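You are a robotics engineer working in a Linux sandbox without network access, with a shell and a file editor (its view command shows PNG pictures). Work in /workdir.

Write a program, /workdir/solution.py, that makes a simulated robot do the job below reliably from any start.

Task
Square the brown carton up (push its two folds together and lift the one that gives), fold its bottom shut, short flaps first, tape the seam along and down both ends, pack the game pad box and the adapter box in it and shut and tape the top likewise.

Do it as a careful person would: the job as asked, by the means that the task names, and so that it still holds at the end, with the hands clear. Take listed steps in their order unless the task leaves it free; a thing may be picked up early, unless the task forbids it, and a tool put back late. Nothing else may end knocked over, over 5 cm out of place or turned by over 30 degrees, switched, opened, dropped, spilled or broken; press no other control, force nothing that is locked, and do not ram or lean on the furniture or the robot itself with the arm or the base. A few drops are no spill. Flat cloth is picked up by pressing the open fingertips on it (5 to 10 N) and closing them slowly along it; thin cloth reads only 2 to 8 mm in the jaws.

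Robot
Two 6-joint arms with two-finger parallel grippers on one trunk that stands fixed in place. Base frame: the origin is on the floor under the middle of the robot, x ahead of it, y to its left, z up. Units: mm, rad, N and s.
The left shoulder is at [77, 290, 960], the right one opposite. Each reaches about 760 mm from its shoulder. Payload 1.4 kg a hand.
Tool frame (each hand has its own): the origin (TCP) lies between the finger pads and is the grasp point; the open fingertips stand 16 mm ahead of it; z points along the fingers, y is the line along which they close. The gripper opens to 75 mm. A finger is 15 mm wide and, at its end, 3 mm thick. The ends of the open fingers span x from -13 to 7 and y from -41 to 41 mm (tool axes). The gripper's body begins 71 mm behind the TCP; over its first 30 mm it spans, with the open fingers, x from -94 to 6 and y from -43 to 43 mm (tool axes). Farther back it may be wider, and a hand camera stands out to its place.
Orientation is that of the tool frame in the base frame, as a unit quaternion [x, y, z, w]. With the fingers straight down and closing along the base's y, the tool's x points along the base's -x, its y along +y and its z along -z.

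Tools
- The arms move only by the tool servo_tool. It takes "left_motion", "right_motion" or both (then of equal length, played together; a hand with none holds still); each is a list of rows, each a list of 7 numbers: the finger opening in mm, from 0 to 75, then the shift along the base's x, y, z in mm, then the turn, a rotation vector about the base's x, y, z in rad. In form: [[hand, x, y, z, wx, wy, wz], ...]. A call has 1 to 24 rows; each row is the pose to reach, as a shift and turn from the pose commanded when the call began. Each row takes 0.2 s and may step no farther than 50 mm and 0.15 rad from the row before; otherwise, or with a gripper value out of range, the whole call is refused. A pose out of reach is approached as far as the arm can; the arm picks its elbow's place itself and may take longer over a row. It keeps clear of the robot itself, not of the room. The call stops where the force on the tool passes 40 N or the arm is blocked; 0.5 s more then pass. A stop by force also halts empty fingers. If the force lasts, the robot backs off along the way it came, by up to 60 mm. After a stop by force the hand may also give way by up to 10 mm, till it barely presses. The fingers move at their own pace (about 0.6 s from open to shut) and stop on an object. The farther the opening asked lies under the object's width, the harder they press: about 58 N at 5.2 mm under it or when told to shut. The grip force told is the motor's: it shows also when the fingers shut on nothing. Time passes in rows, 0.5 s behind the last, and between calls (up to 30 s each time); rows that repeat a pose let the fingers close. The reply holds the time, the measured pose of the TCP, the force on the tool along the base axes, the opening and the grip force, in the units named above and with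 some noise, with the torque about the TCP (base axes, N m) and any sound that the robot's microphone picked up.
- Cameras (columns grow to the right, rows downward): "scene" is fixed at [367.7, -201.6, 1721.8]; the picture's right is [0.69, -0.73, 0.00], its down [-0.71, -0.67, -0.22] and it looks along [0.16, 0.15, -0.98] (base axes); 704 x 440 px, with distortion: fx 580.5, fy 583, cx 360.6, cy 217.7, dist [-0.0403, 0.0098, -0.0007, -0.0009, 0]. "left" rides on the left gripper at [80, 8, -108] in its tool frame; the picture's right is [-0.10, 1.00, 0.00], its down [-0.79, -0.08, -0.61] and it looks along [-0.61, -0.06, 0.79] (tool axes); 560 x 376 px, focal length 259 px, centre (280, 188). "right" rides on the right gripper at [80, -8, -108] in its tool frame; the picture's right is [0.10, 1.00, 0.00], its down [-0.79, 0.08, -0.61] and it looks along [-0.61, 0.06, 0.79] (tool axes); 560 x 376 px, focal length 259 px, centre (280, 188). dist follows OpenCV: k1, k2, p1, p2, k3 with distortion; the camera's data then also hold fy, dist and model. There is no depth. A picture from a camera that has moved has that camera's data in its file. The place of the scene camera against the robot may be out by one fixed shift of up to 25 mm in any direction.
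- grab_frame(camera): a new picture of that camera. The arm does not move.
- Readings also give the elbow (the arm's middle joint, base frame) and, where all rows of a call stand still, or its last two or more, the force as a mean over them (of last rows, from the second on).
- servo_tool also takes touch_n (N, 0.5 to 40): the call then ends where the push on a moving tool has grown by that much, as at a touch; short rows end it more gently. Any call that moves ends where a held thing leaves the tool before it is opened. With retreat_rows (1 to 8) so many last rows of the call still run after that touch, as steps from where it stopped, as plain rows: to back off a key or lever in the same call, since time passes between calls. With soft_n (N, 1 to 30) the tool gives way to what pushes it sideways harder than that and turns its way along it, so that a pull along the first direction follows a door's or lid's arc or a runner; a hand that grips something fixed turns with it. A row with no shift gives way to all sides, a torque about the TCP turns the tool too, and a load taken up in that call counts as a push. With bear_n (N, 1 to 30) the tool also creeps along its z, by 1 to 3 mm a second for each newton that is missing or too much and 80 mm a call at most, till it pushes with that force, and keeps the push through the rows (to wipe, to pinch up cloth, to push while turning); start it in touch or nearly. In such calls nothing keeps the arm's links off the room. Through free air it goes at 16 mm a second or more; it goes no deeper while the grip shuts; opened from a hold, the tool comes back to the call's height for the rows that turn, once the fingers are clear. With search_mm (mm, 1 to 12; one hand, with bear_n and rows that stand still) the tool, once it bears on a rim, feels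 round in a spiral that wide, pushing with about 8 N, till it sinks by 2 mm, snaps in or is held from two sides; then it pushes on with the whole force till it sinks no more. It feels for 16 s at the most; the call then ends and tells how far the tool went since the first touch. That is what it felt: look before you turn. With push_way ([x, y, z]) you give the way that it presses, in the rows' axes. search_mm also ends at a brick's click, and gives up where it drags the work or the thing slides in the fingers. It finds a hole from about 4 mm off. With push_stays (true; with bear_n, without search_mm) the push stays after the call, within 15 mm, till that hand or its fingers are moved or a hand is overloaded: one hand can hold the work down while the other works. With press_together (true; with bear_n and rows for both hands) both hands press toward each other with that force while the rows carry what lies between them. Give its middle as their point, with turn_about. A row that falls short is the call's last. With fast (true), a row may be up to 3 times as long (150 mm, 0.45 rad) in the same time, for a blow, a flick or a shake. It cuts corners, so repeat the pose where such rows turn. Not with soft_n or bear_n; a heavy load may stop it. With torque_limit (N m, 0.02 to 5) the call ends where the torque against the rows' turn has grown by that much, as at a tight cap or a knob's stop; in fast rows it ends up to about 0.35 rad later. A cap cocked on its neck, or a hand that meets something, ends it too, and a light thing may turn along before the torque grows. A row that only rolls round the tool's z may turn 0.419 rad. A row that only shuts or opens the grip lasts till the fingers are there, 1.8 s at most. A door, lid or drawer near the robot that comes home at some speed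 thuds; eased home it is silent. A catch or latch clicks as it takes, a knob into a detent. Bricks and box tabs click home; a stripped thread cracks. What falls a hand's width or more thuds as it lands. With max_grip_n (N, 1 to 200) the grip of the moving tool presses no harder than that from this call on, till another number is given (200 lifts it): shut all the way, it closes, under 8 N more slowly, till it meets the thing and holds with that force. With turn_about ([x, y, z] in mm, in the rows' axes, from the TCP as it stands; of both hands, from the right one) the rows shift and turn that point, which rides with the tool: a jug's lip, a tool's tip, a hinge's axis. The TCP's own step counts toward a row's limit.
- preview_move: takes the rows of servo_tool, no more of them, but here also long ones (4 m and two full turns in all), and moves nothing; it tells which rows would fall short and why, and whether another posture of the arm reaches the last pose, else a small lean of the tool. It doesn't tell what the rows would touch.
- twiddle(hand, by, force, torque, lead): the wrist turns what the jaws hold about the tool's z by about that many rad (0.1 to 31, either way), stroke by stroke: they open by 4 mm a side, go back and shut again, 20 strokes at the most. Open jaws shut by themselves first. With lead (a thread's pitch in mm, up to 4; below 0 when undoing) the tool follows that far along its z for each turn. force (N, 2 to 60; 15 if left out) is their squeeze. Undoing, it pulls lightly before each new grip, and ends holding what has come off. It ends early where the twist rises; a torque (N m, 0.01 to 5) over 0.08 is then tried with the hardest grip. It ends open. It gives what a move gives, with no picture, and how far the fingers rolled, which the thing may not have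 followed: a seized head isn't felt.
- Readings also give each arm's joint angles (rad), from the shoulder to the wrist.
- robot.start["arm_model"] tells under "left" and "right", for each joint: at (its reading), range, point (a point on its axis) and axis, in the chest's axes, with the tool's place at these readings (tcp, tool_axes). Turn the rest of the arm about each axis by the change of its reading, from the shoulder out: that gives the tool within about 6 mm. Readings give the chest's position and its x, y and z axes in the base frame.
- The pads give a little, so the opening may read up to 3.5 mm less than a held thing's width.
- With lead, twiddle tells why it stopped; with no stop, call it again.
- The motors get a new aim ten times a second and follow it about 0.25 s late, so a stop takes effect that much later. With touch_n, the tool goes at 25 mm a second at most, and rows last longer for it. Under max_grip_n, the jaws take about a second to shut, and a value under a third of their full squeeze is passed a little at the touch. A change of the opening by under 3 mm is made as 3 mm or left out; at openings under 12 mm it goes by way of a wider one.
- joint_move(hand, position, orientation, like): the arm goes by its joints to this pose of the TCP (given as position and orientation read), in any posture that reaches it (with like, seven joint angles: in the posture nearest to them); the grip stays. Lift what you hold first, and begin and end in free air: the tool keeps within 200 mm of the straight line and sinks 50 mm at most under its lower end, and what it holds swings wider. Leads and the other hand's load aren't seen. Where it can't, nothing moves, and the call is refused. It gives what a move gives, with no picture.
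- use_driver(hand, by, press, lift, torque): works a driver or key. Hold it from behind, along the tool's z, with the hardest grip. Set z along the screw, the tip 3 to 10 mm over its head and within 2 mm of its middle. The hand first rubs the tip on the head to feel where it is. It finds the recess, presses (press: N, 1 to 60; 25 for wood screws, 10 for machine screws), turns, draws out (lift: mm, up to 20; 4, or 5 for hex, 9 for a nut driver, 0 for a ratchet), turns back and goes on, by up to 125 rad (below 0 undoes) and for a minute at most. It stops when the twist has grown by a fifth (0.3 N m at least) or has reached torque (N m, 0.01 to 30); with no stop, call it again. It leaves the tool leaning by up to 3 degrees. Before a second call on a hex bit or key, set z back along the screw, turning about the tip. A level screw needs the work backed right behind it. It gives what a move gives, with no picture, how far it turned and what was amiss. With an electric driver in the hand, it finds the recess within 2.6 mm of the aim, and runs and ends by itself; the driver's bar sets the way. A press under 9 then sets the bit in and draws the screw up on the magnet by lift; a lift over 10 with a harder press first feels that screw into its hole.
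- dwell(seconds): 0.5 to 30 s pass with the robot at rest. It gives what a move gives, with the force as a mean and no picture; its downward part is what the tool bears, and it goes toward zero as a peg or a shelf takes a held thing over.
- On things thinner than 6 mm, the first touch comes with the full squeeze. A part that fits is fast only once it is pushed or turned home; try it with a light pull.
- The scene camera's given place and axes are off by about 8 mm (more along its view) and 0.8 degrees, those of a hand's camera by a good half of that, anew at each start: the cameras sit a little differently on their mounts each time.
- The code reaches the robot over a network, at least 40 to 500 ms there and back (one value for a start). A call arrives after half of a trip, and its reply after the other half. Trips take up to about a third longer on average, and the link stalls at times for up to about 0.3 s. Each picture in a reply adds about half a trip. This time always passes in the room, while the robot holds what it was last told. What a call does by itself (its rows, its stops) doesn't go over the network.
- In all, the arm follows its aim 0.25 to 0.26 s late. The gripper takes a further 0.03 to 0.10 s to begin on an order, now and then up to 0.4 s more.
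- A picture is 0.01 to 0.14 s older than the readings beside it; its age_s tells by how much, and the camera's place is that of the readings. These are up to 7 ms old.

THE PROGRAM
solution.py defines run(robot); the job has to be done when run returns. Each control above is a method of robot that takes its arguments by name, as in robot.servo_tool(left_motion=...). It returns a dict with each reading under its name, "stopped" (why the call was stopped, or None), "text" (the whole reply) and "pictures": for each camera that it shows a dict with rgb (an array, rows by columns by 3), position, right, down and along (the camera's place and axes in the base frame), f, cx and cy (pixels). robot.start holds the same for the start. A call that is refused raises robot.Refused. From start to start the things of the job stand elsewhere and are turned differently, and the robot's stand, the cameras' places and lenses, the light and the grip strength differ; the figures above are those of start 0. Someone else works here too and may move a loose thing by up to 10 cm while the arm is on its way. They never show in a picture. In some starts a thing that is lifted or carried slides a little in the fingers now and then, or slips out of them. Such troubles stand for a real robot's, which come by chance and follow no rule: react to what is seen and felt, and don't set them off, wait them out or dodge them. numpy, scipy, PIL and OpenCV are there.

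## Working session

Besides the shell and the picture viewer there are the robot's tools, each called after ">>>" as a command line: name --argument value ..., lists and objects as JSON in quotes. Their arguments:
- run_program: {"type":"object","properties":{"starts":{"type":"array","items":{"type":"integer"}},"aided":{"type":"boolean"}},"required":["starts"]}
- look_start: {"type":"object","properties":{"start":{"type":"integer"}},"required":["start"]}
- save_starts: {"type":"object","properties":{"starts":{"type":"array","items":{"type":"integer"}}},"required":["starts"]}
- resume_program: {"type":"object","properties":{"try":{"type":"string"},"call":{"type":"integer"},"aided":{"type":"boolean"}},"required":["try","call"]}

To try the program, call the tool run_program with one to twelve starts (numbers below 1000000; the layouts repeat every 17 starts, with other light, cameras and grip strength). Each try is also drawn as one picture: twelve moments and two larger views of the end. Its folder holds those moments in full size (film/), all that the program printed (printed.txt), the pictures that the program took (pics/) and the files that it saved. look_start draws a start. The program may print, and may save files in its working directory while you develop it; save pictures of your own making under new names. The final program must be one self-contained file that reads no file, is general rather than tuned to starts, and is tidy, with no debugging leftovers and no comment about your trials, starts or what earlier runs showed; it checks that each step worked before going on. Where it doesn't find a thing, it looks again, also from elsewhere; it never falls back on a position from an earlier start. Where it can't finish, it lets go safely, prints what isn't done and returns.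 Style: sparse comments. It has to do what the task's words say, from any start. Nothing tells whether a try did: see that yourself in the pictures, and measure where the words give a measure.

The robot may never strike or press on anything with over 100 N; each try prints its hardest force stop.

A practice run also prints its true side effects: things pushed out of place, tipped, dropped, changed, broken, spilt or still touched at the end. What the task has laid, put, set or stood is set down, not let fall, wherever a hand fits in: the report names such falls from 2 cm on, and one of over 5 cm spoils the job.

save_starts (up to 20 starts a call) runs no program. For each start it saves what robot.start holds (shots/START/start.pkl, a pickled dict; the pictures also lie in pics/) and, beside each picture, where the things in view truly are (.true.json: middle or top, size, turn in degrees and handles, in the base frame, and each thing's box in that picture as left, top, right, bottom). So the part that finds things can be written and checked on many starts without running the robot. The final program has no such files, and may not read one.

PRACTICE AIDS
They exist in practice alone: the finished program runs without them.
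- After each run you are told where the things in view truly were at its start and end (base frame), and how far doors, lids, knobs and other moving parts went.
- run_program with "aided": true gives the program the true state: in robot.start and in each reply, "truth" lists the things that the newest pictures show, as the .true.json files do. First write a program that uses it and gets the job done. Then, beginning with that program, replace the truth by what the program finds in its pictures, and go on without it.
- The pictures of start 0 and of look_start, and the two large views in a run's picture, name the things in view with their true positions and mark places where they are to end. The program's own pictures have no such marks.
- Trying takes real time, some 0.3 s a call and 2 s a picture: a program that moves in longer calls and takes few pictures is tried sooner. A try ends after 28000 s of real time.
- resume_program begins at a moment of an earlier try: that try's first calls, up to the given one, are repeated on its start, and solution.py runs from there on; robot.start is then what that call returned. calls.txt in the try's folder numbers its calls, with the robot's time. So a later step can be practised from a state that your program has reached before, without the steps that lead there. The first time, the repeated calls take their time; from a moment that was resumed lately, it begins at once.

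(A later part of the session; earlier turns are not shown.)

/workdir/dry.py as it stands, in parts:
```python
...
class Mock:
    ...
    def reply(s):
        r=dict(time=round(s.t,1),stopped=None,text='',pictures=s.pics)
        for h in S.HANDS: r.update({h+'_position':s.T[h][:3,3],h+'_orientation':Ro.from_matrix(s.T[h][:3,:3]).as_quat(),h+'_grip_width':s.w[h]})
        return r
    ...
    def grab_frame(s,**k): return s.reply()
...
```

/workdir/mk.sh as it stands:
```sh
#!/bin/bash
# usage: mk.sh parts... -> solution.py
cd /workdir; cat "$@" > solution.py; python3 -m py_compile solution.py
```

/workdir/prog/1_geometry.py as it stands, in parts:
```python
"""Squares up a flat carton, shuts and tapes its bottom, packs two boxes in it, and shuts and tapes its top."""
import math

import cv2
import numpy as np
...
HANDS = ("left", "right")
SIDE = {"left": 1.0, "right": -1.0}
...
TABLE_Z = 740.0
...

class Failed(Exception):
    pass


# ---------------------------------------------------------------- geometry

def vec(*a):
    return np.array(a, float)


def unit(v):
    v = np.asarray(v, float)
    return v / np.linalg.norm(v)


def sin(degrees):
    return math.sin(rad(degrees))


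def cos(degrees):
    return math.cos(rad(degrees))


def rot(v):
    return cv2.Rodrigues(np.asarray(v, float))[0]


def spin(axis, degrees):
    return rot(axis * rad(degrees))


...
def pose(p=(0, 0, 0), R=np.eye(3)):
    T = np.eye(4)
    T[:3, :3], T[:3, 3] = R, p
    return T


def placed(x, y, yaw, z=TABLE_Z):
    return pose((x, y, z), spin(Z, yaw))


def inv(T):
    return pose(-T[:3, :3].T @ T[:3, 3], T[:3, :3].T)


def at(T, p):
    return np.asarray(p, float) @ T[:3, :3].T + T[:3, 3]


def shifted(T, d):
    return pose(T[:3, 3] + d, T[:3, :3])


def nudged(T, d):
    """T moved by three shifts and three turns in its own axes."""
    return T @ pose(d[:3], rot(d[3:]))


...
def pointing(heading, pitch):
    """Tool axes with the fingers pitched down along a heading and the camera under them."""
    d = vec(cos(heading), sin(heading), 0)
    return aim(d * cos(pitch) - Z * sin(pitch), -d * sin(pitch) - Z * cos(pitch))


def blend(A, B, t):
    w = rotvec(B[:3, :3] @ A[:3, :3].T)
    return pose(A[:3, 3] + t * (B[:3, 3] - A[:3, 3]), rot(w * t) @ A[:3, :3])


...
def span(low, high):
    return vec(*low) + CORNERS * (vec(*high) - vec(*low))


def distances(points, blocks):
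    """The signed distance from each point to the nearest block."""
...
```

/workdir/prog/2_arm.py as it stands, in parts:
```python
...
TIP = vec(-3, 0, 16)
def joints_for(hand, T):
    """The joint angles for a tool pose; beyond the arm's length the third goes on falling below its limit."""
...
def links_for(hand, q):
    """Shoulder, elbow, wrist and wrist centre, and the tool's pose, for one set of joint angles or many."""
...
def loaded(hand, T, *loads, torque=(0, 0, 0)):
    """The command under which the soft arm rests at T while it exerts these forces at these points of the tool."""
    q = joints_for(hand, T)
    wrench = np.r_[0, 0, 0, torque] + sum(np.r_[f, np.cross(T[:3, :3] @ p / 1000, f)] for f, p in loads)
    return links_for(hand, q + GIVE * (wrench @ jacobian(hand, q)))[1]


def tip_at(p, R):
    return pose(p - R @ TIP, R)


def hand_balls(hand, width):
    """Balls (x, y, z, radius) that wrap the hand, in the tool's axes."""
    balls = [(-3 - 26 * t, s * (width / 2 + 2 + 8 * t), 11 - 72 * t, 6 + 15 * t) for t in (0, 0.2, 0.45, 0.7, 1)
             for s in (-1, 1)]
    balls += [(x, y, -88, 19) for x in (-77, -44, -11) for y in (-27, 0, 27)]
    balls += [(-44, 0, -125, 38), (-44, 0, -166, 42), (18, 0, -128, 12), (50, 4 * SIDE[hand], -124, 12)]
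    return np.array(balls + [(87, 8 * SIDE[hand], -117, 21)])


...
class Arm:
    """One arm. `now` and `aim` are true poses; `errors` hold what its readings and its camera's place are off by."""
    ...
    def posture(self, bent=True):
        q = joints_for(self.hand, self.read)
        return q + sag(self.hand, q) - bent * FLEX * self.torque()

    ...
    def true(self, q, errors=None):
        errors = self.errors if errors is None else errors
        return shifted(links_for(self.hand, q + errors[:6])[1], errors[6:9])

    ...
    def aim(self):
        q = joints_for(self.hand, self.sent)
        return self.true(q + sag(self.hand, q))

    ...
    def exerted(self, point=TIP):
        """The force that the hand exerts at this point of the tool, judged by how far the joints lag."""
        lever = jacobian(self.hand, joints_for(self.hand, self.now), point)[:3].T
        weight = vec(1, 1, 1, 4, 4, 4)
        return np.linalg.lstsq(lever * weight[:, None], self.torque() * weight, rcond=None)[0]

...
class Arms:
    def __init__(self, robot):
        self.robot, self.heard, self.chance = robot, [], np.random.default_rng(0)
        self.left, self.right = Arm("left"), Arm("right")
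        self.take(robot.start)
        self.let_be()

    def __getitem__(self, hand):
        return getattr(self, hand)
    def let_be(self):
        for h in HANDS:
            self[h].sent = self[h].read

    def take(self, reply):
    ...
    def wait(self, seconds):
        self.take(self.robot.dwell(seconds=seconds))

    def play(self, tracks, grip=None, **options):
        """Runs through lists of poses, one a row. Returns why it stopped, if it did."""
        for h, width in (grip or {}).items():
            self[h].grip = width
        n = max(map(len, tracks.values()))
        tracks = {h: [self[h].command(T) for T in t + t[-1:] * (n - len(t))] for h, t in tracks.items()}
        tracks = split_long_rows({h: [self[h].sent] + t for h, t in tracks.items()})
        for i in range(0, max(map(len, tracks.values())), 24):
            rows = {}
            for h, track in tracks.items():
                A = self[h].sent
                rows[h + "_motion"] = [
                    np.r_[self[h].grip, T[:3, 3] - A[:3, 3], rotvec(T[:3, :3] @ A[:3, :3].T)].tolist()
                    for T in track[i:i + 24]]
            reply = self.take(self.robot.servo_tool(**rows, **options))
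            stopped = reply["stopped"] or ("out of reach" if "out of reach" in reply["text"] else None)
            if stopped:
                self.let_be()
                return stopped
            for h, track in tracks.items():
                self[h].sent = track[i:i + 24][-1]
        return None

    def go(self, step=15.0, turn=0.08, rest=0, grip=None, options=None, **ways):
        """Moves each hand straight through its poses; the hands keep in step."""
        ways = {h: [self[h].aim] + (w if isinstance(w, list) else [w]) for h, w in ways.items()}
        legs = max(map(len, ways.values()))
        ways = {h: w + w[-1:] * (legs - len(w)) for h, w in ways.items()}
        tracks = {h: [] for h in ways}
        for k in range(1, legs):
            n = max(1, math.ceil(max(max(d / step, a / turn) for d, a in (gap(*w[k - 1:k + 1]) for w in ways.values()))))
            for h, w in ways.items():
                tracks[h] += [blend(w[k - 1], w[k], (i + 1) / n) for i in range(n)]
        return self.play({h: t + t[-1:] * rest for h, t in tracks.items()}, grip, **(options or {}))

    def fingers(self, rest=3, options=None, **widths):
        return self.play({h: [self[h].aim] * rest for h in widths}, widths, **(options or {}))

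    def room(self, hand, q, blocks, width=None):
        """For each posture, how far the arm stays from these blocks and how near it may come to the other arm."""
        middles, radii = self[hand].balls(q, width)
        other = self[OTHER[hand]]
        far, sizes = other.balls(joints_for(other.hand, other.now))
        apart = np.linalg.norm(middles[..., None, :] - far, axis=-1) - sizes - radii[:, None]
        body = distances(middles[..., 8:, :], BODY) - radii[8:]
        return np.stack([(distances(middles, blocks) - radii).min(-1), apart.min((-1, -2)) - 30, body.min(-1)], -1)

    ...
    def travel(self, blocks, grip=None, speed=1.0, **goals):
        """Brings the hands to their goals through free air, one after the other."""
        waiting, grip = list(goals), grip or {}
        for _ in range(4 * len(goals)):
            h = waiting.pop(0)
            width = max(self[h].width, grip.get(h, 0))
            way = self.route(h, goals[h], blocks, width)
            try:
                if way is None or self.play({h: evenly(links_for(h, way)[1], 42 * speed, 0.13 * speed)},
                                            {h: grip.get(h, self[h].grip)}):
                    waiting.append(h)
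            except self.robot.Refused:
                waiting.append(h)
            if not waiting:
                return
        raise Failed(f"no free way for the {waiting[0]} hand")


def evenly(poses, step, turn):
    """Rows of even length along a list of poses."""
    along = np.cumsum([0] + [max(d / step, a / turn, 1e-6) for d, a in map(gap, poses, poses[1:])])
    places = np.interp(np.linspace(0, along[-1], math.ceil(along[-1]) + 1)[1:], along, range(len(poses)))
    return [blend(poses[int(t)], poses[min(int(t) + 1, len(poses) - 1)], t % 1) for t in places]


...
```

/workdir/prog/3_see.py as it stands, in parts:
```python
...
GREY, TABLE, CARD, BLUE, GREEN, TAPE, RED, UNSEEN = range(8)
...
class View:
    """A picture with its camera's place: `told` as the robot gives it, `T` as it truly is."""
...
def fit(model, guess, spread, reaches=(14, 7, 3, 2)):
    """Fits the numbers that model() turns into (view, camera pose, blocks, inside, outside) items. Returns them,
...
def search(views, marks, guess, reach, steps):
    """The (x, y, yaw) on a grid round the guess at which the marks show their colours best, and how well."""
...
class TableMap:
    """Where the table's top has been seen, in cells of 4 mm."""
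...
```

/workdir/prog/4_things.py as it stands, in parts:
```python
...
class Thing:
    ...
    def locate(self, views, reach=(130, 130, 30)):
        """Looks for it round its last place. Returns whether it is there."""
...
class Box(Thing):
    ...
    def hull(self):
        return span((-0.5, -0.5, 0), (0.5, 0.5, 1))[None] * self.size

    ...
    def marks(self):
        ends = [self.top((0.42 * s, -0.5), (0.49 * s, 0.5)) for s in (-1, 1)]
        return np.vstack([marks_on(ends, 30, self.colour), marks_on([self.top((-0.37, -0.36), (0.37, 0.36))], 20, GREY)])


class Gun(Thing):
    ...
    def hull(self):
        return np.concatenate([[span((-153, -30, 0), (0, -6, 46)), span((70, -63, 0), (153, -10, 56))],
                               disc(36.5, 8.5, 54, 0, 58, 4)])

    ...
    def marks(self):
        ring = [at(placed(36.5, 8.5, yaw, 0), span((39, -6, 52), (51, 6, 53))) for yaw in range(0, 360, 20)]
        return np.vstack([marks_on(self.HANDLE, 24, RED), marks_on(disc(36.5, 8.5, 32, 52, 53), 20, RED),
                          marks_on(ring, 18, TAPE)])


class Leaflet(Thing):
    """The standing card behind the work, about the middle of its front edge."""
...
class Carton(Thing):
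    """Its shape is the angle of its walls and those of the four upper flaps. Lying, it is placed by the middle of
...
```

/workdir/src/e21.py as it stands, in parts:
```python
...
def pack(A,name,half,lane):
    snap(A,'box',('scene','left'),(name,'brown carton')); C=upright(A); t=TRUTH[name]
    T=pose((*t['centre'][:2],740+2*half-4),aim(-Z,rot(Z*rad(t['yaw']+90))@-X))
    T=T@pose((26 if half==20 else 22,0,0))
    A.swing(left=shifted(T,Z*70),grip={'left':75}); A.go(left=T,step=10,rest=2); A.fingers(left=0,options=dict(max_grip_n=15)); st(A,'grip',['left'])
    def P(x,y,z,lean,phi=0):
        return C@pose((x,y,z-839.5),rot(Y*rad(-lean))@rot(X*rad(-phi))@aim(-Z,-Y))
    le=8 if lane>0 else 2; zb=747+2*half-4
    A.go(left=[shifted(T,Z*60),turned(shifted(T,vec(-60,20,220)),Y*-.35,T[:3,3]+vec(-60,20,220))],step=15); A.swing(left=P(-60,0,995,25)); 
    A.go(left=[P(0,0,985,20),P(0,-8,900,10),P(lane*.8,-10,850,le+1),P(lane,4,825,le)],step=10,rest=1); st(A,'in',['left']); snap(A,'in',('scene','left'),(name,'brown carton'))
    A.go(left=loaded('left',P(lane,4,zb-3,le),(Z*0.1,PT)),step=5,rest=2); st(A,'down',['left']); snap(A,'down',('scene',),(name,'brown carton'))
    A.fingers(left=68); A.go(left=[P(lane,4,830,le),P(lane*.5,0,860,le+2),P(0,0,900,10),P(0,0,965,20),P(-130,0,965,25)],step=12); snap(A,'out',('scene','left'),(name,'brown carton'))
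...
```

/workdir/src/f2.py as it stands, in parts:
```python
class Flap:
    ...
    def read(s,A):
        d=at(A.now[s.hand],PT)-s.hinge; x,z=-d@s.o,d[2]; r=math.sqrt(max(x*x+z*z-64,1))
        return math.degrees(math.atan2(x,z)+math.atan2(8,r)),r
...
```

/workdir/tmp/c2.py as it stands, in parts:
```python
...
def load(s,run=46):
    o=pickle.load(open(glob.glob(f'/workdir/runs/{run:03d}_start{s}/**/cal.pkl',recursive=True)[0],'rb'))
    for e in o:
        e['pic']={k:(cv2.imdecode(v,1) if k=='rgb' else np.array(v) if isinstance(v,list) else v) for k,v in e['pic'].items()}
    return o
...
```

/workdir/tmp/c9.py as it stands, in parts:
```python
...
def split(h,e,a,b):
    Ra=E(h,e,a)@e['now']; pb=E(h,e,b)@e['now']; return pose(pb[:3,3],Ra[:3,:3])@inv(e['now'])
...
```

```bash
cd /workdir; python3 - <<'E'
s=open('prog/2_arm.py').read()
s=s.replace('''    def room(self, hand, q''','''    def settle(self, **goals):
        """Takes up what the joints' friction leaves between the hands and their goals."""
        for _ in range(3):
            if all(np.linalg.norm(self[h].tip - at(T, TIP)) < 2 for h, T in goals.items()):
                break
            rest = {h: joints_for(h, T) - joints_for(h, self[h].now) for h, T in goals.items()}
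            self.play({h: [links_for(h, joints_for(h, self[h].aim) + np.clip(0.9 * d, -0.04, 0.04))[1]] * 2
                       for h, d in rest.items()})

    def room(self, hand, q''')
s=s.replace('''    def play(self, tracks, grip=None, **options):
        """Runs through lists of poses, one a row. Returns why it stopped, if it did."""''','''    def play(self, tracks, grip=None, **options):
        """Runs through lists of poses, one a row."""''')
s=s.replace('''                self.let_be()
                return stopped
''','''                self.let_be()
                raise Stopped(stopped)
''')
s=s.replace('''                self[h].sent = track[i:i + 24][-1]
        return None
''','''                self[h].sent = track[i:i + 24][-1]
''')
s=s.replace("        return self.play({h: t + t[-1:] * rest","        self.play({h: t + t[-1:] * rest").replace("        return self.play({h: [self[h].aim] * rest","        self.play({h: [self[h].aim] * rest")
s=s.replace('''                if way is None or self.play({h: evenly(links_for(h, way)[1], 42 * speed, 0.13 * speed)},
                                            {h: grip.get(h, self[h].grip)}):
                    waiting.append(h)
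            except self.robot.Refused:
''','''                if way is None:
                    waiting.append(h)
                else:
                    self.play({h: evenly(links_for(h, way)[1], 42 * speed, 0.13 * speed)}, {h: grip.get(h, self[h].grip)})
            except self.robot.Refused:
''')
s=s.replace('''def hand_balls(''','''def backed(T, distance):
    return T @ pose((0, 0, -distance))


def leaned(hand, T, degrees):
    """T turned about the fingertips so that the wrist comes nearer to the shoulder."""
    tip = at(T, TIP)
    return tip_at(tip, spin(unit(np.cross(tip - vec(60, 300 * SIDE[hand], 0), Z)), degrees) @ T[:3, :3])


def hand_balls(''')
open('prog/2_arm.py','w').write(s)
s=open('prog/1_geometry.py').read()
s=s.replace('''class Failed(Exception):
    pass
''','''class Failed(Exception):
    pass


class Stopped(Failed):
    pass
''')
s=s.replace("import math\n","import math\nfrom itertools import product\n")
open('prog/1_geometry.py','w').write(s)
E
cat > prog/5_job.py <<'E'


# ---------------------------------------------------------------- the workplace

PARK = {"left": tip_at(vec(230, 290, 990), pointing(0, 85)), "right": tip_at(vec(200, -400, 990), pointing(-20, 85))}
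SCENE_SPREAD = np.r_[16, 16, 22, np.radians([0.8, 0.8, 0.8])]
CAMERA = {h: vec(80, 8 * SIDE[h], -108) for h in HANDS}
CLEAR_SIGHT = unit((-0.3, 0, 0.95))


class Job:
    """The robot, what it knows of the things on the table, and its ways of finding them."""

    def __init__(self, robot):
        self.robot, self.arms, self.scene_errors = robot, Arms(robot), np.zeros(6)
        self.left, self.right = self.arms.left, self.arms.right
        self.carton, self.gun = Carton((420, -80, 0)), Gun("tape gun", (430, -490, 0))
        self.boxes = [Box("game pad box", (440, 170, 0), (135, 56, 40), BLUE),
                      Box("adapter box", (440, 230, 0), (90, 55, 50), GREEN)]
        self.edge, self.gun_home = None, None
        self.room = np.array([span((0, -900, 0), (900, 900, 810)), span((0, 385, 0), (900, 900, 2000)),
                              span((520, -500, 0), (900, 250, 1020))])

    def blocks(self, *but):
        things = [thing for thing in (self.carton, self.gun, *self.boxes) if thing.on_table and thing not in but]
        return np.concatenate([self.room] + [thing.blocks() for thing in things])

    def travel(self, grip=None, **goals):
        self.arms.travel(self.blocks(), grip, **goals)

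    def look(self, camera):
        view = View(camera, self.arms.take(self.robot.grab_frame(camera=camera))["pictures"][camera])
        if camera in HANDS:
            view.posture, view.mount = self.arms[camera].posture(), inv(self.arms[camera].read) @ view.told
        view.T = self.camera_pose(view)
        return view

    def camera_pose(self, view, errors=None):
        if view.camera == "scene":
            return nudged(view.told, self.scene_errors if errors is None else errors)
        arm = self.arms[view.camera]
        errors = arm.errors if errors is None else errors
        return nudged(arm.true(view.posture, errors) @ view.mount, errors[9:])

    def viewpoints(self, hand, target, near, far, count):
        """Free poses, as (joint angles, pose), from which the hand's camera sees the target beside the fingers."""
        arm, chance, blocks, found = self.arms[hand], self.arms.chance, self.blocks(), []
        for _ in range(max(60 * count, 3000)):
            R = pointing(chance.uniform(-140, 140), chance.uniform(20, 115)) @ rot(Z * chance.uniform(-2.2, 2.2))
            sight = R @ unit(CLEAR_SIGHT + Y * chance.uniform(-0.25, 0.25))
            T = pose(target - sight * chance.uniform(near, far) - R @ CAMERA[hand], R)
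            if sight[2] < -0.5 and arm.margin(T) > 0.15:
                q = joints_for(hand, T)
                if arm.balls(q)[0][18:, 0].min() > 130 and self.arms.room(hand, q, blocks, 75).min() > 25:
                    found.append((q, T))
                    if len(found) == count:
                        break
        return found

    def find(self, thing, *hands, reach=(130, 130, 30)):
        """Looks for a thing from above and, if need be, moves these hands out of the way and looks with them."""
        if thing.locate([self.look("scene")], reach):
            return
        for h in hands * 3:
            for _, T in self.viewpoints(h, thing.blocks().mean((0, 1)), 300, 420, 1):
                self.travel(**{h: T})
            if thing.locate([self.look(h), self.look("scene")], reach):
                return
            reach = np.maximum(reach, (200, 200, 48))
        raise Failed(f"the {thing.name} is not to be found")

    def stays(self, thing, *cameras, within=5.0):
        """Looks once more; tells whether the thing is still where it was."""
        before = thing.place
        return (thing.locate([self.look(camera) for camera in cameras])
                and np.linalg.norm((thing.place - before) * (1, 1, 1.5)) < within)

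    def calibrate(self):
        """Learns the errors of the arms and the cameras from many views of the flat carton. Returns the views."""
        self.travel(**PARK)
        views, flat = [self.look("scene")], self.carton.hull()
        self.carton.place, _ = search(views, self.carton.marks(), self.carton.place, (220, 200, 50), (12, 12, 5))
        for h in HANDS:
            choice = self.viewpoints(h, at(self.carton.T, (0, -80, 0)), 280, 400, 200)
            picked = choice[:1]
            while len(picked) < min(10, len(choice)):
                picked.append(max(choice, key=lambda c: min(
                    np.linalg.norm((c[0] - q) * (1.5, 1.5, 1.5, 1, 1, 0.5)) for q, _ in picked)))
            for _, T in sorted(picked, key=lambda c: c[0][5] * SIDE[h]):
                self.travel(**{h: T})
                views.append(self.look(h))
            self.travel(**{h: PARK[h]})
        views.append(self.look("scene"))
        parts = {"scene": slice(3, 9), "left": slice(9, 24), "right": slice(24, 39)}

        def model(p):
            blocks = at(placed(*p[:3]), flat)
            return [(v, self.camera_pose(v, p[parts[v.camera]]), blocks, [CARD], [TABLE]) for v in views]

        p, _, matches = fit(model, np.r_[self.carton.place, np.zeros(6), Arm.USUAL, Arm.USUAL],
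                            np.r_[40, 40, 10, SCENE_SPREAD, Arm.SPREAD, Arm.SPREAD], (45, 30, 14, 7, 3, 2, 2))
        log('calibrated', p[:3], matches)
        if min(matches[0], matches[-1]) < max(80, 0.75 * max(matches[0], matches[-1])) or (matches < 35).sum() > 5:
            return None
        self.scene_errors, self.left.errors, self.right.errors = (p[part] for part in parts.values())
        self.carton.place = p[:3]
        for view in views:
            view.T = self.camera_pose(view)
        return views

    def survey(self):
        for thing in (self.gun, *self.boxes):
            thing.on_table = False
        views = self.calibrate() or self.calibrate() or self.calibrate()
        if not views:
            raise Failed("the flat carton is not to be found")
        table, leaflet = TableMap(views), Leaflet("leaflet", (680, -130, 0))
        leaflet.place, worth = search([table], leaflet.marks(), leaflet.place, (176, 176, 30), (8, 8, 3))
        if worth < 0.6:
            leaflet.place = vec(table.near + 380, -130, 0)
        self.edge = table.near
        room = [span((table.near, table.right, 0), (1200, table.left, TABLE_Z)),
                span((-300, table.left - 10, 0), (1200, 900, 2000)), *leaflet.blocks()]
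        for thing, hand in ((self.gun, "right"), *((box, "left") for box in self.boxes)):
            self.find(thing, hand, reach=(200, 170, 42))
            thing.on_table = True
        self.room = np.array(room)
        log('room', table.near, table.left, table.right, leaflet.place, worth)

    def clearance(self, points, *but):
        """How far these points stay from all that stands on the table."""
        return distances(points, self.blocks(*but)[1:])
E
cat > prog/6_steps.py <<'E'


# ---------------------------------------------------------------- squaring up

def leaning(F, y, z, lean):
    """Shut fingers on the middle line of the lying carton's walls, with the hand leaning to the left."""
    return F @ tip_at(vec(0, y, z), aim((0, -sin(lean), -cos(lean)), -X))


def flat_place(job):
    """The place, near the one it has, where the flat carton leaves the hands room at both folds."""
    now = job.carton.place
    rim = np.array([(x, y, 6) for x in np.linspace(-131, 131, 11) for y in np.linspace(-273, 113, 16)
                    if abs(x) > 130 or abs(y + 80) > 190])
    hands = [(leaning(np.eye(4), 127, 0, 28), "left"), (leaning(np.eye(4), -288, 0, 8), "right")]
    balls = np.vstack([np.c_[at(T, hand_balls(h, 0)[:, :3]), hand_balls(h, 0)[:, 3]] for T, h in hands])
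    least = min(job.clearance(at(job.carton.T, rim), job.carton).min() - 1, 6)
    best_x = max(425, job.edge + 115)

    def cost(place):
        T = placed(*place)
        tight = np.maximum(0, [12 - job.clearance(at(T, rim), job.carton).min(),
                               8 - (job.clearance(at(T, balls[:, :3]), job.carton) - balls[:, 3]).min(),
                               job.edge + 25 - at(T, [(-51, 113, 0), (-51, -273, 0)])[:, 0].min()])
        way = min(job.clearance(at(dragged(now, place, t), rim), job.carton).min() for t in (0.1, 0.3, 0.5, 0.75))
        return 8 * tight.sum() + 4 * max(least - way, 0) + np.linalg.norm((place - (best_x, -70, 0)) * (0.8, 0.3, 2))

    best = min((vec(*p) for p in product(best_x + np.arange(-30, 46, 15), range(-150, 11, 10), range(-12, 19, 6))), key=cost)
    log('flat place', now, cost(now), best, cost(best))
    return best if cost(now) > cost(best) + 22 else None


def dragged(start, goal, share):
    """The flat carton's pose on its way from one place to another, turning about its middle."""
    middle = pose((0, -80, 0))
    return blend(placed(*start) @ middle, placed(*goal) @ middle, share) @ inv(middle)


def lay_straight(job):
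    """Drags the flat carton under two fingertips to where it can be squared up."""
    arms, carton, spots = job.arms, job.carton, {"left": 65, "right": -225}
    for _ in range(4):
        job.find(carton, *HANDS)
        start, goal = carton.place, flat_place(job)
        if goal is None:
            return

        def on(h, share, z, press=0.0, pull=0.0):
            T, ahead = (leaning(dragged(start, goal, t), spots[h], z, 0) for t in (share, share + 0.01))
            way = (ahead - T)[:3, 3]
            return loaded(h, T, (pull * way / max(np.linalg.norm(way), 0.2) - press * Z, TIP))

        job.travel({h: 0 for h in HANDS}, **{h: on(h, 0, 75) for h in HANDS})
        if not job.stays(carton, "scene", within=12):
            continue
        arms.go(step=10, **{h: [on(h, 0, 20), on(h, 0, 8, 4), on(h, 0, 6, 8)] for h in HANDS}, rest=1)
        arms.go(step=7, turn=0.04, rest=2, **{h: [on(h, t, 6, 8, 2) for t in np.linspace(0, 1, 5)] for h in HANDS})
        arms.go(step=10, **{h: [on(h, 1, 6, 4), on(h, 1, 20), on(h, 1, 80)] for h in HANDS})
        carton.place = goal
        log('dragged to', goal)


def square_up(job):
    """Pushes the two folds together, lifts the right one, and bends the walls so far that they spring back square."""
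    arms, carton = job.arms, job.carton
    job.find(carton, *HANDS)
    F = carton.T
    job.travel({h: 0 for h in HANDS}, left=leaning(F, 127, 90, 28), right=leaning(F, -288, 90, 8))
    if not job.stays(carton, "scene"):
        raise Failed("the carton has moved")

    def tips():
        return [at(inv(F), arms[h].tip) for h in HANDS]

    arms.go(left=leaning(F, 127, 15, 28), right=leaning(F, -288, 15, 8))
    arms.go(left=leaning(F, 127, -14, 28), right=leaning(F, -288, -14, 8), step=5, rest=2)
    zl, zr = (tip[2] for tip in tips())
    arms.go(left=leaning(F, 127, zl - 3, 28), right=leaning(F, -288, zr, 8), step=5, rest=1)
    arms.go(left=leaning(F, 105, zl - 3, 28), right=leaning(F, -265, zr, 8), step=3, rest=2)
    yl, yr = (tip[1] for tip in tips())
    log('folds', zl, zr, *tips())

    def left(angle, force):
        y = yl + np.interp(angle, (30, 60, 90, 115), (0, -70, -130, -125))
        T = leaning(F, y, zl + np.interp(angle, (30, 50), (1, 14)), np.interp(angle, (50, 115), (28, 55)))
        return loaded("left", T, (F[:3, :3] @ vec(0, -force * across(angle)[1], -4 * (angle < 35)), TIP))

    def across(angle):
        return unit((0, 220 + 160 * cos(angle), -160 * sin(angle)))

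    def right(angle, force):
        r, c, s = np.interp(angle, (30, 90), (163, 152)), cos(angle), sin(angle)
        y = yr + np.interp(angle, (30, 90), (0, -130)) + 163 - r * c - 3 * s
        z = zr + r * s - 5 * max(c, 0) + np.interp(angle, (90, 170), (0, 6))
        push = force * across(angle) if angle <= 115 else vec(0, 1.5, -force)
        return loaded("right", leaning(F, y, z, np.interp(angle, (40, 115), (8, 40))), (F[:3, :3] @ push, TIP))

    for stage in (((2, 6), (2, 10), (8, 22), (15, 18)), ((22, 12), (30, 7), (45, 5.5), (60, 4), (75, 4), (90, 4)),
                  ((100, 4), (115, 4))):
        arms.go(left=[left(*s) for s in stage], right=[right(*s) for s in stage], step=10, rest=2)
        log('  arc', stage[-1], *tips())
    arms.go(right=right(116, 8), step=10, rest=2)
    arms.go(left=[shifted(arms.left.now, F[:3, :3] @ vec(0, 25, 40)), leaning(F, 100, 170, 45)])
    arms.go(right=[right(125, 7), right(135, 6), right(150, 5)], step=10)
    log('  over', *tips())
    arms.wait(10)
    arms.go(right=[right(a, f) for a, f in ((135, 1), (120, 1), (105, 0), (90, 0), (75, 0))], step=10)
    arms.go(right=shifted(arms.right.aim, F[:3, :3] @ vec(0, -50, 60)))
    carton.place, carton.shape[0] = np.r_[at(F, (0, yl - 240, 0))[:2], carton.place[2]], 90
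    carton.doubt = vec(15, 0.1, 0.1, 0.1, 0.1)
    job.travel(left=PARK["left"])
    job.find(carton, "left")


# ---------------------------------------------------------------- moving the carton by a flap

def pinching(crease, heading, pitch, side, twist, out=56):
    """Fingers on both faces of a flap; they point along the heading and down by the pitch, at its crease."""
    z = vec(cos(heading) * cos(pitch), sin(heading) * cos(pitch), -sin(pitch))
    return pose(crease - out * z, aim(z, side * vec(-sin(heading), cos(heading), 0)) @ spin(Y, twist))


def work_place(job, x, yaw):
    """The place near this x where the standing carton has room to turn and stays on the table."""
    ring = np.array([(140 * cos(a), 140 * sin(a), TABLE_Z + 20) for a in range(0, 360, 12)])

    def cost(p):
        return (np.linalg.norm(p[:2] - (x, -80)) + 4 * max(job.edge + 100 + 0.4 * abs(yaw) - p[0], 0)
                + 3 * max(22 - job.clearance(ring + p, job.carton).min(), 0))

    return np.r_[min((vec(*p, 0) for p in product(range(380, 480, 5), range(-150, -40, 5))), key=cost)[:2], yaw]


def stand_up(job):
    """Takes the lying tube by its upper near flap and tips it onto its far end."""
    arms, carton = job.arms, job.carton
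    square, yaw = carton.shape[0], carton.place[2]
    top = vec(0, -80 * cos(square), 1.5 + 80 * sin(square))
    start = at(carton.T, top + 1.5 * Z)

    def tipped(goal, twist, angle, lift, pitch=None):
        share = min(angle / 70, 1)
        heading = yaw + share * (goal[2] - yaw)
        z = TABLE_Z + 131 * sin(angle) + 83 * cos(angle) + lift
        C = pose((*(start[:2] + share * (goal[:2] - start[:2])), z), spin(Z, heading) @ spin(Y, angle))
        return pinching(at(C, top - 51 * X), heading, pitch or angle + 3, -1, twist, 54)

    def way(goal, twist):
        first = tipped(goal, twist, 0, 0, 10)
        return [backed(first, 50), first] + [tipped(goal, twist, *step) for step in (
            *((angle, 20) for angle in range(10, 71, 10)), (84, 12), (84, -2))]

    goal, twist = max(((vec(max(x, job.edge + 130), y, heading), twist) for x, y, heading, twist in
                       product((405, 430), (-170, -140), (38, 45, 52), (10, 15, 20))),
                      key=lambda plan: min(arms.right.margin(*way(*plan)), 0.1) - 0.002 * plan[0][2])
    poses = way(goal, twist)
    log('stand up', goal, twist, arms.right.margin(*poses))
    job.travel({"right": 60}, right=poses[0])
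    if not job.stays(carton, "scene", "right", within=7):
        raise Failed("the carton has moved")
    arms.go(right=poses[1], step=10, rest=1)
    arms.fingers(right=0)
    log('  width', arms.right.width)
    arms.go(right=[loaded("right", T, (Z, 60 * Z)) for T in poses[2:-1]], step=12, turn=0.07)
    arms.go(right=poses[-1], step=5, rest=2)
    arms.fingers(right=45)
    arms.go(right=shifted(leaned("right", poses[-1], 22), 62 * Z + spin(Z, goal[2]) @ (8 * X)), step=10)
    carton.stance, carton.place, carton.shape = ON_LEGS, goal, vec(square, 0, 0, 0, 0)
    carton.doubt = vec(4, 3, 3, 5, 3)
    job.find(carton, "left")


def take_flap(job, T):
    """Comes down over a standing flap and pinches it. Returns the pose to leave by."""
    above = shifted(leaned("right", T, 15), 58 * Z)
    job.travel({"right": 45}, right=above)
    if not job.stays(job.carton, "scene", within=8):
        raise Failed("the carton has moved")
    job.arms.go(right=[shifted(leaned("right", T, 6), 28 * Z), T], step=10, rest=1)
    job.arms.fingers(right=0, options={"max_grip_n": 200})
    log('  width', job.right.width)


def leave_flap(job, T):
    job.arms.fingers(right=36)
    job.arms.go(right=[shifted(leaned("right", T, 6), 28 * Z), shifted(leaned("right", T, 15), 58 * Z)], step=12)


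def carry(job, goal):
    """Moves the standing carton to this place by its near long flap, in as many goes as the wrist needs."""
    arms, carton = job.arms, job.carton
    lift = 6 if carton.stance == ON_LEGS else 2
    for _ in range(5):
        job.find(carton, "left")
        start = carton.place
        if np.linalg.norm((start - goal) * (1, 0.6, 2.5)) < 14:
            return

        def held(share, side, twist, z=0.0):
            x, y, yaw = start + share * (goal - start)
            crease = at(placed(x, y, yaw, TABLE_Z + carton.height + 4 + z), (-81.5, 80 * cos(carton.shape[0]), 0))
            return pinching(crease, yaw, 87, side, twist)

        def worth(plan):
            share, side, twist = plan
            margin = arms.right.margin(*(held(t * share, side, twist, lift) for t in (0, 0.5, 1)))
            return share + 12 * min(margin - 0.05, 0) + 0.2 * min(margin, 0.2) - 0.001 * abs(twist)

        share, side, twist = max(product((1, 0.8, 0.6, 0.45, 0.3), (-1, 1), range(-25, 26, 5)), key=worth)
        log('carry', start, goal, share, side, twist, worth((share, side, twist)))
        take_flap(job, held(0, side, twist))
        arms.go(right=[held(t * share, side, twist, lift) for t in (0, 0.25, 0.5, 0.75, 1)] + [held(share, side, twist)],
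                step=7, turn=0.06, rest=2)
        carton.place = start + share * (goal - start)
        leave_flap(job, held(share, side, twist))
    raise Failed("the carton does not get to its place")


# ---------------------------------------------------------------- folding the flaps

def on_short_flap(C, hand, angle, off=0.0, force=0.0):
    out = Y * SIDE[hand]
    along, normal = Z * cos(angle) - out * sin(angle), out * cos(angle) + Z * sin(angle)
    R = pointing(-90 * SIDE[hand], np.interp(angle, (0, 90, 135), (42, 50, 62)))
    T = C @ tip_at(110 * out + 55 * along + (6 + off) * normal, R)
    return loaded(hand, T, (-force * C[:3, :3] @ normal, TIP))


def fold_short_flaps(job):
    """Pushes both short flaps in at once, so far that they spring back level."""
    arms, carton = job.arms, job.carton
    carry(job, work_place(job, 400, -7))
    C = carton.mouth
    job.travel({h: 75 for h in HANDS}, **{h: on_short_flap(C, h, 0, 40) for h in HANDS})
    if not job.stays(carton, "scene", within=7):
        raise Failed("the carton has moved")
    arms.go(rest=1, **{h: on_short_flap(C, h, 0, 12) for h in HANDS})
    steps = [(3, 1), (10, 1), *((angle, 3) for angle in range(20, 141, 10)), (150, 4)]
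    arms.go(step=6, **{h: [on_short_flap(C, h, angle, 0, force) for angle, force in steps] for h in HANDS})
    log('short', *(at(inv(C), arms[h].tip) for h in HANDS))
    arms.wait(9)
    arms.go(step=8, **{h: [on_short_flap(C, h, angle) for angle in (130, 110, 90, 70)] + [on_short_flap(C, h, 60, 50)]
                       for h in HANDS})
    carton.shape[[RIGHT, LEFT]] = 88
    job.find(carton, "left")
E
cat > src/dev.py <<'E'


# ---- development only
import os, json, pickle, glob, time, traceback, copy
_LOG=open('log.txt','a')
def log(*a):
    with np.printoptions(precision=1,suppress=True,linewidth=250):
        print(*[round(float(v),2) if isinstance(v,(float,np.floating)) else v for v in a],file=_LOG,flush=True)
TRUTH={}; SHOTS=[0]; CLOCK=[0]; CALLS=[0]; REC=[]
class Counted:
    def __init__(s,r): s.r=r; s.start=r.start; s.Refused=r.Refused
    def __getattr__(s,n):
        f=getattr(s.r,n)
        def g(**k):
            CALLS[0]+=1
            try: return f(**k)
            except s.Refused as e: log('   REFUSED',CALLS[0],str(e)[:200]); raise
        return g
def truth_line(truth):
    seen={t['name']:t for t in truth}
    sh=lambda n:n.replace('brown carton ','').replace(' flap','').replace('bottom','B').replace('top','T').replace(' ','').replace('front','f').replace('back','b').replace('left','l').replace('right','r').replace('wall','W')
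    s=' '.join(sh(n)+'=%g'%t['now'] for n,t in sorted(seen.items()) if 'now' in t and abs(t['now'])>1.5 and not (n.endswith('back wall') and any(k.endswith(('left wall','right wall')) for k in seen)))
    t=seen.get('brown carton')
    return s+(f" {[round(v) for v in t['centre']]} y{t['yaw']} t{t.get('tilt')}" if t else '')
_take=Arms.take
def _dev_take(self,reply):
    extra=[l.replace('approached as far as the arm can','')[:160] for l in reply.get('text','').split('\n') if l and not l.startswith(('stops so far','time','left_','right_','chest','left joints','right joints','stopped: None','truth','taken'))]
    if extra and reply is not self.robot.start: log('   TEXT',CALLS[0],reply.get('time'),extra)
    self.reply=reply; CLOCK[0]=reply.get('time',CLOCK[0])
    if reply.get('truth'): TRUTH.update({t['name']:dict(t,time=CLOCK[0]) for t in reply['truth']})
    return _take(self,reply)
Arms.take=_dev_take
_play=Arms.play
def _dev_play(self,tracks,*a,**k):
    for h,t in tracks.items():
        m=self[h].margin(*t)
        if m<-0.02: log('   REACH',CALLS[0]+1,h,m)
    try: return _play(self,tracks,*a,**k)
    finally: REC.append(dict(call=CALLS[0],time=CLOCK[0],**{h:dict(now=self[h].now,aim=self[h].aim,w=self[h].width,F=self[h].exerted()) for h in HANDS}))
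Arms.play=_dev_play
_look=Job.look
def _dev_look(self,camera):
    v=_look(self,camera); r=self.arms.reply; p=r['pictures'][camera]
    v.number=SHOTS[0]; SHOTS[0]+=1
    S=dict(cam=camera,time=CLOCK[0],call=CALLS[0],pic={k:(cv2.imencode('.jpg',x[:,:,::-1],[cv2.IMWRITE_JPEG_QUALITY,97,cv2.IMWRITE_JPEG_SAMPLING_FACTOR,cv2.IMWRITE_JPEG_SAMPLING_FACTOR_444])[1] if k=='rgb' else x) for k,x in p.items()},truth=r.get('truth'),T=v.T,posture=getattr(v,'posture',None),mount=getattr(v,'mount',None),now={h:self.arms[h].now for h in HANDS},w={h:self.arms[h].width for h in HANDS},state=freeze(self))
    pickle.dump(S,open('shot%03d.pkl'%v.number,'wb'))
    if self.edge and camera=='scene' and r.get('truth'): log('  #%d'%v.number,truth_line(r['truth']))
    return v
Job.look=_dev_look
def _parts(job): return dict(job=job,arms=job.arms,left=job.left,right=job.right,carton=job.carton,gun=job.gun,b0=job.boxes[0],b1=job.boxes[1])
def freeze(job):
    ok=lambda v:v is None or isinstance(v,(np.ndarray,int,float,str,bool,np.floating,np.integer,np.bool_,np.random.Generator,set)) or (isinstance(v,(list,tuple)) and all(map(ok,v)))
    return copy.deepcopy({n:{k:v for k,v in vars(o).items() if ok(v)} for n,o in _parts(job).items()})
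def thaw(job,state):
    for n,o in _parts(job).items(): vars(o).update(state[n])
def checkpoint(job,name):
    log('== %s call %d t %.0f'%(name,CALLS[0],CLOCK[0])); 
    pickle.dump(dict(name=name,calls=CALLS[0],time=CLOCK[0],state=freeze(job),truth=TRUTH),open('ckpt_%s.pkl'%name,'wb'))
def restore(job):
    """On a resumed try: the name of the step to go on with."""
    if job.robot.start['time']<1: return None
    best=None
    for f in sorted(glob.glob('/workdir/runs/*/ckpt_*.pkl')):
        c=pickle.load(open(f,'rb')); d=abs(c['time']-job.robot.start['time'])+sum(np.abs(c['state'][h]['read'][:3,3]-job.arms[h].read[:3,3]).sum() for h in HANDS if h+'_position' in job.robot.start)
        if best is None or d<=best[0]: best=d,c,f
    d,c,f=best; log('resumed',f[14:],d); thaw(job,c['state']); CALLS[0]=c['calls']; CLOCK[0]=c['time']; TRUTH.update(c['truth'])
    return c['name']
def dev_run(robot,steps,last=None):
    job=Job(Counted(robot)); first=restore(job); names=[n for n,_ in steps]
    try:
        for name,step in steps[names.index(first) if first else 0:]:
            job.arms.wait(0.5) if name!=first and name!=names[0] else None
            checkpoint(job,name); step(job)
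            if name==last: break
        job.arms.wait(0.5); checkpoint(job,names[names.index(name)+1] if name!=names[-1] else 'end')
    except Exception:
        log('FAILED call',CALLS[0],''.join(traceback.format_exc().splitlines(True)[-7:]))
        for c in ('scene','left','right'): job.look(c)
    finally: pickle.dump(REC,open('rec.pkl','wb'))
E
cat > src/t1.py <<'E'
def run(robot):
    dev_run(robot,[('survey',Job.survey),('lay',lay_straight),('square',square_up),('stand',stand_up),('short',fold_short_flaps),('long',None)],'short')
E
./mk.sh prog/*.py src/dev.py src/t1.py
cat > lg <<'E'
#!/bin/bash
# lg RUN [START] [grep -v pattern]: prints logs
for d in /workdir/runs/$(printf %03d $1)_*${2}; do echo "#### $(basename $d)"; grep -v -E "${3:-^$}" $d/log.txt | cut -c1-${W:-200}; done
E
chmod +x lg
```

```text
(no output)
```

>>> run_program --starts '[36,41,35]' --aided true

```text
start 36: the program ran to its end; ended at 77 s after 64 calls; force stops 0; side effects: carton back is still touched; carton left is still touched; picture: runs/054_start36/film.png
truly, at the start (base frame, mm): brown carton middle [281.0, -117.0, 742.0], turned -57.0 degrees; game pad box middle [389.0, 94.0, 760.0], turned -101.0 degrees; brown carton inside top [243.0, -141.0, 823.0], turned -57.0 degrees; adapter box middle [331.0, 220.0, 765.0], turned -74.0 degrees; brown carton back wall middle [367.0, -251.0, 751.0], turned to 178.0 degrees (shut 90.0, open 0.0); brown carton back bottom flap middle [291.0, -301.0, 751.0], turned to 0.0 degrees (shut 90.0, open 0.0); brown carton back top flap middle [444.0, -202.0, 751.0], turned to 0.0 degrees (shut 90.0, open 0.0); brown carton left wall middle [264.0, -92.0, 748.0], turned to 2.0 degrees (shut 90.0, open 0.0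); brown carton front bottom flap middle [204.0, -166.0, 742.0], turned to 0.0 degrees (shut 90.0, open 0.0); brown carton left top flap middle [338.0, -44.0, 748.0], turned to 0.0 degrees (shut 90.0, open 0.0); brown carton left bottom flap middle [191.0, -139.0, 748.0], turned to 0.0 degrees (shut 90.0, open 0.0); brown carton front top flap middle [357.0, -67.0, 742.0], turned to 0.0 degrees (shut 90.0, open 0.0); red tape gun middle [332.0, -498.0, 769.0], turned 5.0 degrees; leaflet middle [708.0, -180.0, 873.0], turned -73.0 degrees
truly, at the end (base frame, mm): brown carton middle [281.0, -117.0, 742.0], turned -57.0 degrees; game pad box middle [389.0, 94.0, 760.0], turned -101.0 degrees; brown carton inside top [243.0, -141.0, 823.0], turned -57.0 degrees; adapter box middle [331.0, 220.0, 765.0], turned -74.0 degrees; brown carton left wall middle [264.0, -92.0, 748.0], turned to 2.0 degrees (shut 90.0, open 0.0); brown carton back wall middle [367.0, -251.0, 751.0], turned to 178.0 degrees (shut 90.0, open 0.0); brown carton left top flap middle [338.0, -44.0, 748.0], turned to 0.0 degrees (shut 90.0, open 0.0); brown carton left bottom flap middle [191.0, -139.0, 748.0], turned to 0.0 degrees (shut 90.0, open 0.0); brown carton back bottom flap middle [291.0, -301.0, 751.0], turned to 0.0 degrees (shut 90.0, open 0.0); brown carton front top flap middle [357.0, -67.0, 742.0], turned to 0.0 degrees (shut 90.0, open 0.0); brown carton front bottom flap middle [204.0, -166.0, 742.0], turned to 0.0 degrees (shut 90.0, open 0.0); brown carton back top flap middle [444.0, -202.0, 751.0], turned to 0.0 degrees (shut 90.0, open 0.0); red tape gun middle [332.0, -498.0, 769.0], turned 5.0 degrees; leaflet middle [708.0, -180.0, 873.0], turned -73.0 degrees
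truly, parts that move: brown carton back wall turns from 90 (shut) to 0 (open) degrees: 178 at the start, 178 to 178 on the way, 178 at the end; brown carton back bottom flap turns from 90 (shut) to 0 (open) degrees: 0 at the start, 0 to 0 on the way, 0 at the end; brown carton back top flap turns from 90 (shut) to 0 (open) degrees: 0 at the start, 0 to 0 on the way, 0 at the end; brown carton left wall turns from 90 (shut) to 0 (open) degrees: 2 at the start, 2 to 2 on the way, 2 at the end; brown carton front bottom flap turns from 90 (shut) to 0 (open) degrees: 0 at the start, 0 to 0 on the way, 0 at the end; brown carton left top flap turns from 90 (shut) to 0 (open) degrees: 0 at the start, 0 to 0 on the way, 0 at the end; brown carton left bottom flap turns from 90 (shut) to 0 (open) degrees: 0 at the start, 0 to 0 on the way, 0 at the end; brown carton front top flap turns from 90 (shut) to 0 (open) degrees: 0 at the start, 0 to 0 on the way, 0 at the end

start 41: the program ran to its end; ended at 193 s after 82 calls; force stops 0; side effects: none; picture: runs/054_start41/film.png
truly, at the start (base frame, mm): brown carton middle [472.0, -162.0, 742.0], turned -74.0 degrees; game pad box middle [472.0, 99.0, 760.0], turned -86.0 degrees; brown carton inside top [429.0, -174.0, 823.0], turned -74.0 degrees; adapter box middle [536.0, 241.0, 765.0], turned -113.0 degrees; brown carton left bottom flap middle [380.0, -157.0, 748.0], turned to 0.0 degrees (shut 90.0, open 0.0); brown carton front bottom flap middle [384.0, -187.0, 742.0], turned to 0.0 degrees (shut 90.0, open 0.0); brown carton left wall middle [464.0, -133.0, 748.0], turned to 2.0 degrees (shut 90.0, open 0.0); brown carton back bottom flap middle [427.0, -341.0, 751.0], turned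 to 0.0 degrees (shut 90.0, open 0.0); brown carton left top flap middle [548.0, -110.0, 748.0], turned to 0.0 degrees (shut 90.0, open 0.0); brown carton back wall middle [515.0, -316.0, 751.0], turned to 178.0 degrees (shut 90.0, open 0.0); brown carton front top flap middle [560.0, -138.0, 742.0], turned to 0.0 degrees (shut 90.0, open 0.0); brown carton back top flap middle [603.0, -291.0, 751.0], turned to 0.0 degrees (shut 90.0, open 0.0)
truly, at the end (base frame, mm): brown carton middle [451.0, -257.0, 742.0], turned -92.0 degrees; game pad box middle [472.0, 99.0, 760.0], turned -86.0 degrees; adapter box middle [536.0, 241.0, 765.0], turned -113.0 degrees; brown carton right wall middle [448.0, -365.0, 824.0], turned to 92.5 degrees (shut 90.0, open 0.0); brown carton right bottom flap middle [361.0, -363.0, 824.0], turned to 0.0 degrees (shut 90.0, open 0.0); brown carton right top flap middle [536.0, -368.0, 824.0], turned to 0.0 degrees (shut 90.0, open 0.0); brown carton back wall middle [451.0, -250.0, 905.0], turned to 87.5 degrees (shut 90.0, open 0.0); brown carton back bottom flap middle [360.0, -248.0, 905.0], turned to 0.0 degrees (shut 90.0, open 0.0); brown carton back top flap middle [543.0, -252.0, 906.0], turned to -0.9 degrees (shut 90.0, open 0.0); red tape gun middle [482.0, -517.0, 769.0], turned 10.0 degrees; brown carton front bottom flap middle [360.0, -255.0, 742.0], turned to 1.0 degrees (shut 90.0, open 0.0); brown carton front top flap middle [543.0, -259.0, 742.0], turned to 0.3 degrees (shut 90.0, open 0.0); brown carton left wall middle [454.0, -142.0, 824.0], turned to 92.5 degrees (shut 90.0, open 0.0); brown carton left bottom flap middle [367.0, -139.0, 824.0], turned to 0.2 degrees (shut 90.0, open 0.0); brown carton left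 top flap middle [542.0, -145.0, 824.0], turned to 0.8 degrees (shut 90.0, open 0.0)
truly, parts that move: brown carton left bottom flap turns from 90 (shut) to 0 (open) degrees: 0 at the start, 0 to 0.4 on the way, 0.2 at the end; brown carton front bottom flap turns from 90 (shut) to 0 (open) degrees: 0 at the start, 0 to 1.4 on the way, 1 at the end; brown carton left wall turns from 90 (shut) to 0 (open) degrees: 2 at the start, 2 to 135 on the way, 92.5 at the end; brown carton back bottom flap turns from 90 (shut) to 0 (open) degrees: 0 at the start, 0 to 0 on the way, 0 at the end; brown carton left top flap turns from 90 (shut) to 0 (open) degrees: 0 at the start, 0 to 4.1 on the way, 0.8 at the end; brown carton back wall turns from 90 (shut) to 0 (open) degrees: 178 at the start, 45 to 178 on the way, 87.5 at the end; brown carton front top flap turns from 90 (shut) to 0 (open) degrees: 0 at the start, 0 to 0.4 on the way, 0.3 at the end; brown carton back top flap turns from 90 (shut) to 0 (open) degrees: 0 at the start, -1.1 to 0 on the way, -0.9 at the end

start 35: the program ran to its end; ended at 119 s after 70 calls; force stops 0; side effects: none; picture: runs/054_start35/film.png
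truly, at the start (base frame, mm): brown carton middle [480.0, -84.0, 742.0], turned -104.0 degrees; game pad box middle [502.0, 101.0, 760.0], turned -109.0 degrees; brown carton inside top [436.0, -74.0, 823.0], turned -104.0 degrees; adapter box middle [533.0, 203.0, 765.0], turned -94.0 degrees; brown carton back bottom flap middle [353.0, -218.0, 751.0], turned to 0.0 degrees (shut 90.0, open 0.0); brown carton back wall middle [442.0, -240.0, 751.0], turned to 178.0 degrees (shut 90.0, open 0.0); brown carton front bottom flap middle [391.0, -63.0, 742.0], turned to 0.0 degrees (shut 90.0, open 0.0); brown carton left bottom flap middle [402.0, -34.0, 748.0], turned to 0.0 degrees (shut 90.0, open 0.0); brown carton left wall middle [487.0, -55.0, 748.0], turned to 2.0 degrees (shut 90.0, open 0.0); brown carton back top flap middle [530.0, -261.0, 751.0], turned to 0.0 degrees (shut 90.0, open 0.0); brown carton front top flap middle [569.0, -106.0, 742.0], turned to 0.0 degrees (shut 90.0, open 0.0); brown carton left top flap middle [572.0, -76.0, 748.0], turned to 0.0 degrees (shut 90.0, open 0.0); red tape gun middle [502.0, -482.0, 769.0], turned 15.0 degrees
truly, at the end (base frame, mm): brown carton middle [520.0, -165.0, 742.0], turned -104.0 degrees; game pad box middle [502.0, 101.0, 760.0], turned -109.0 degrees; brown carton inside top [477.0, -154.0, 824.0], turned -104.0 degrees; adapter box middle [533.0, 203.0, 765.0], turned -94.0 degrees; brown carton back bottom flap middle [394.0, -299.0, 751.0], turned to 0.0 degrees (shut 90.0, open 0.0); brown carton back wall middle [482.0, -320.0, 751.0], turned to 178.0 degrees (shut 90.0, open 0.0); brown carton back top flap middle [571.0, -342.0, 751.0], turned to 0.1 degrees (shut 90.0, open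 0.0); red tape gun middle [495.0, -510.0, 769.0], turned 5.0 degrees; brown carton front bottom flap middle [431.0, -143.0, 742.0], turned to -0.0 degrees (shut 90.0, open 0.0); brown carton left bottom flap middle [442.0, -115.0, 748.0], turned to 0.3 degrees (shut 90.0, open 0.0); brown carton left wall middle [527.0, -135.0, 748.0], turned to 2.0 degrees (shut 90.0, open 0.0); brown carton front top flap middle [609.0, -186.0, 742.0], turned to 0.0 degrees (shut 90.0, open 0.0); brown carton left top flap middle [612.0, -156.0, 748.0], turned to 0.0 degrees (shut 90.0, open 0.0)
truly, parts that move: brown carton back bottom flap turns from 90 (shut) to 0 (open) degrees: 0 at the start, 0 to 0 on the way, 0 at the end; brown carton back wall turns from 90 (shut) to 0 (open) degrees: 178 at the start, 178 to 178 on the way, 178 at the end; brown carton front bottom flap turns from 90 (shut) to 0 (open) degrees: 0 at the start, 0 to 0 on the way, -0 at the end; brown carton left bottom flap turns from 90 (shut) to 0 (open) degrees: 0 at the start, 0 to 0.4 on the way, 0.3 at the end; brown carton left wall turns from 90 (shut) to 0 (open) degrees: 2 at the start, 2 to 2 on the way, 2 at the end; brown carton back top flap turns from 90 (shut) to 0 (open) degrees: 0 at the start, 0 to 0.1 on the way, 0.1 at the end; brown carton front top flap turns from 90 (shut) to 0 (open) degrees: 0 at the start, 0 to 0 on the way, 0 at the end; brown carton left top flap turns from 90 (shut) to 0 (open) degrees: 0 at the start, 0 to 0 on the way, 0 at the end
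```

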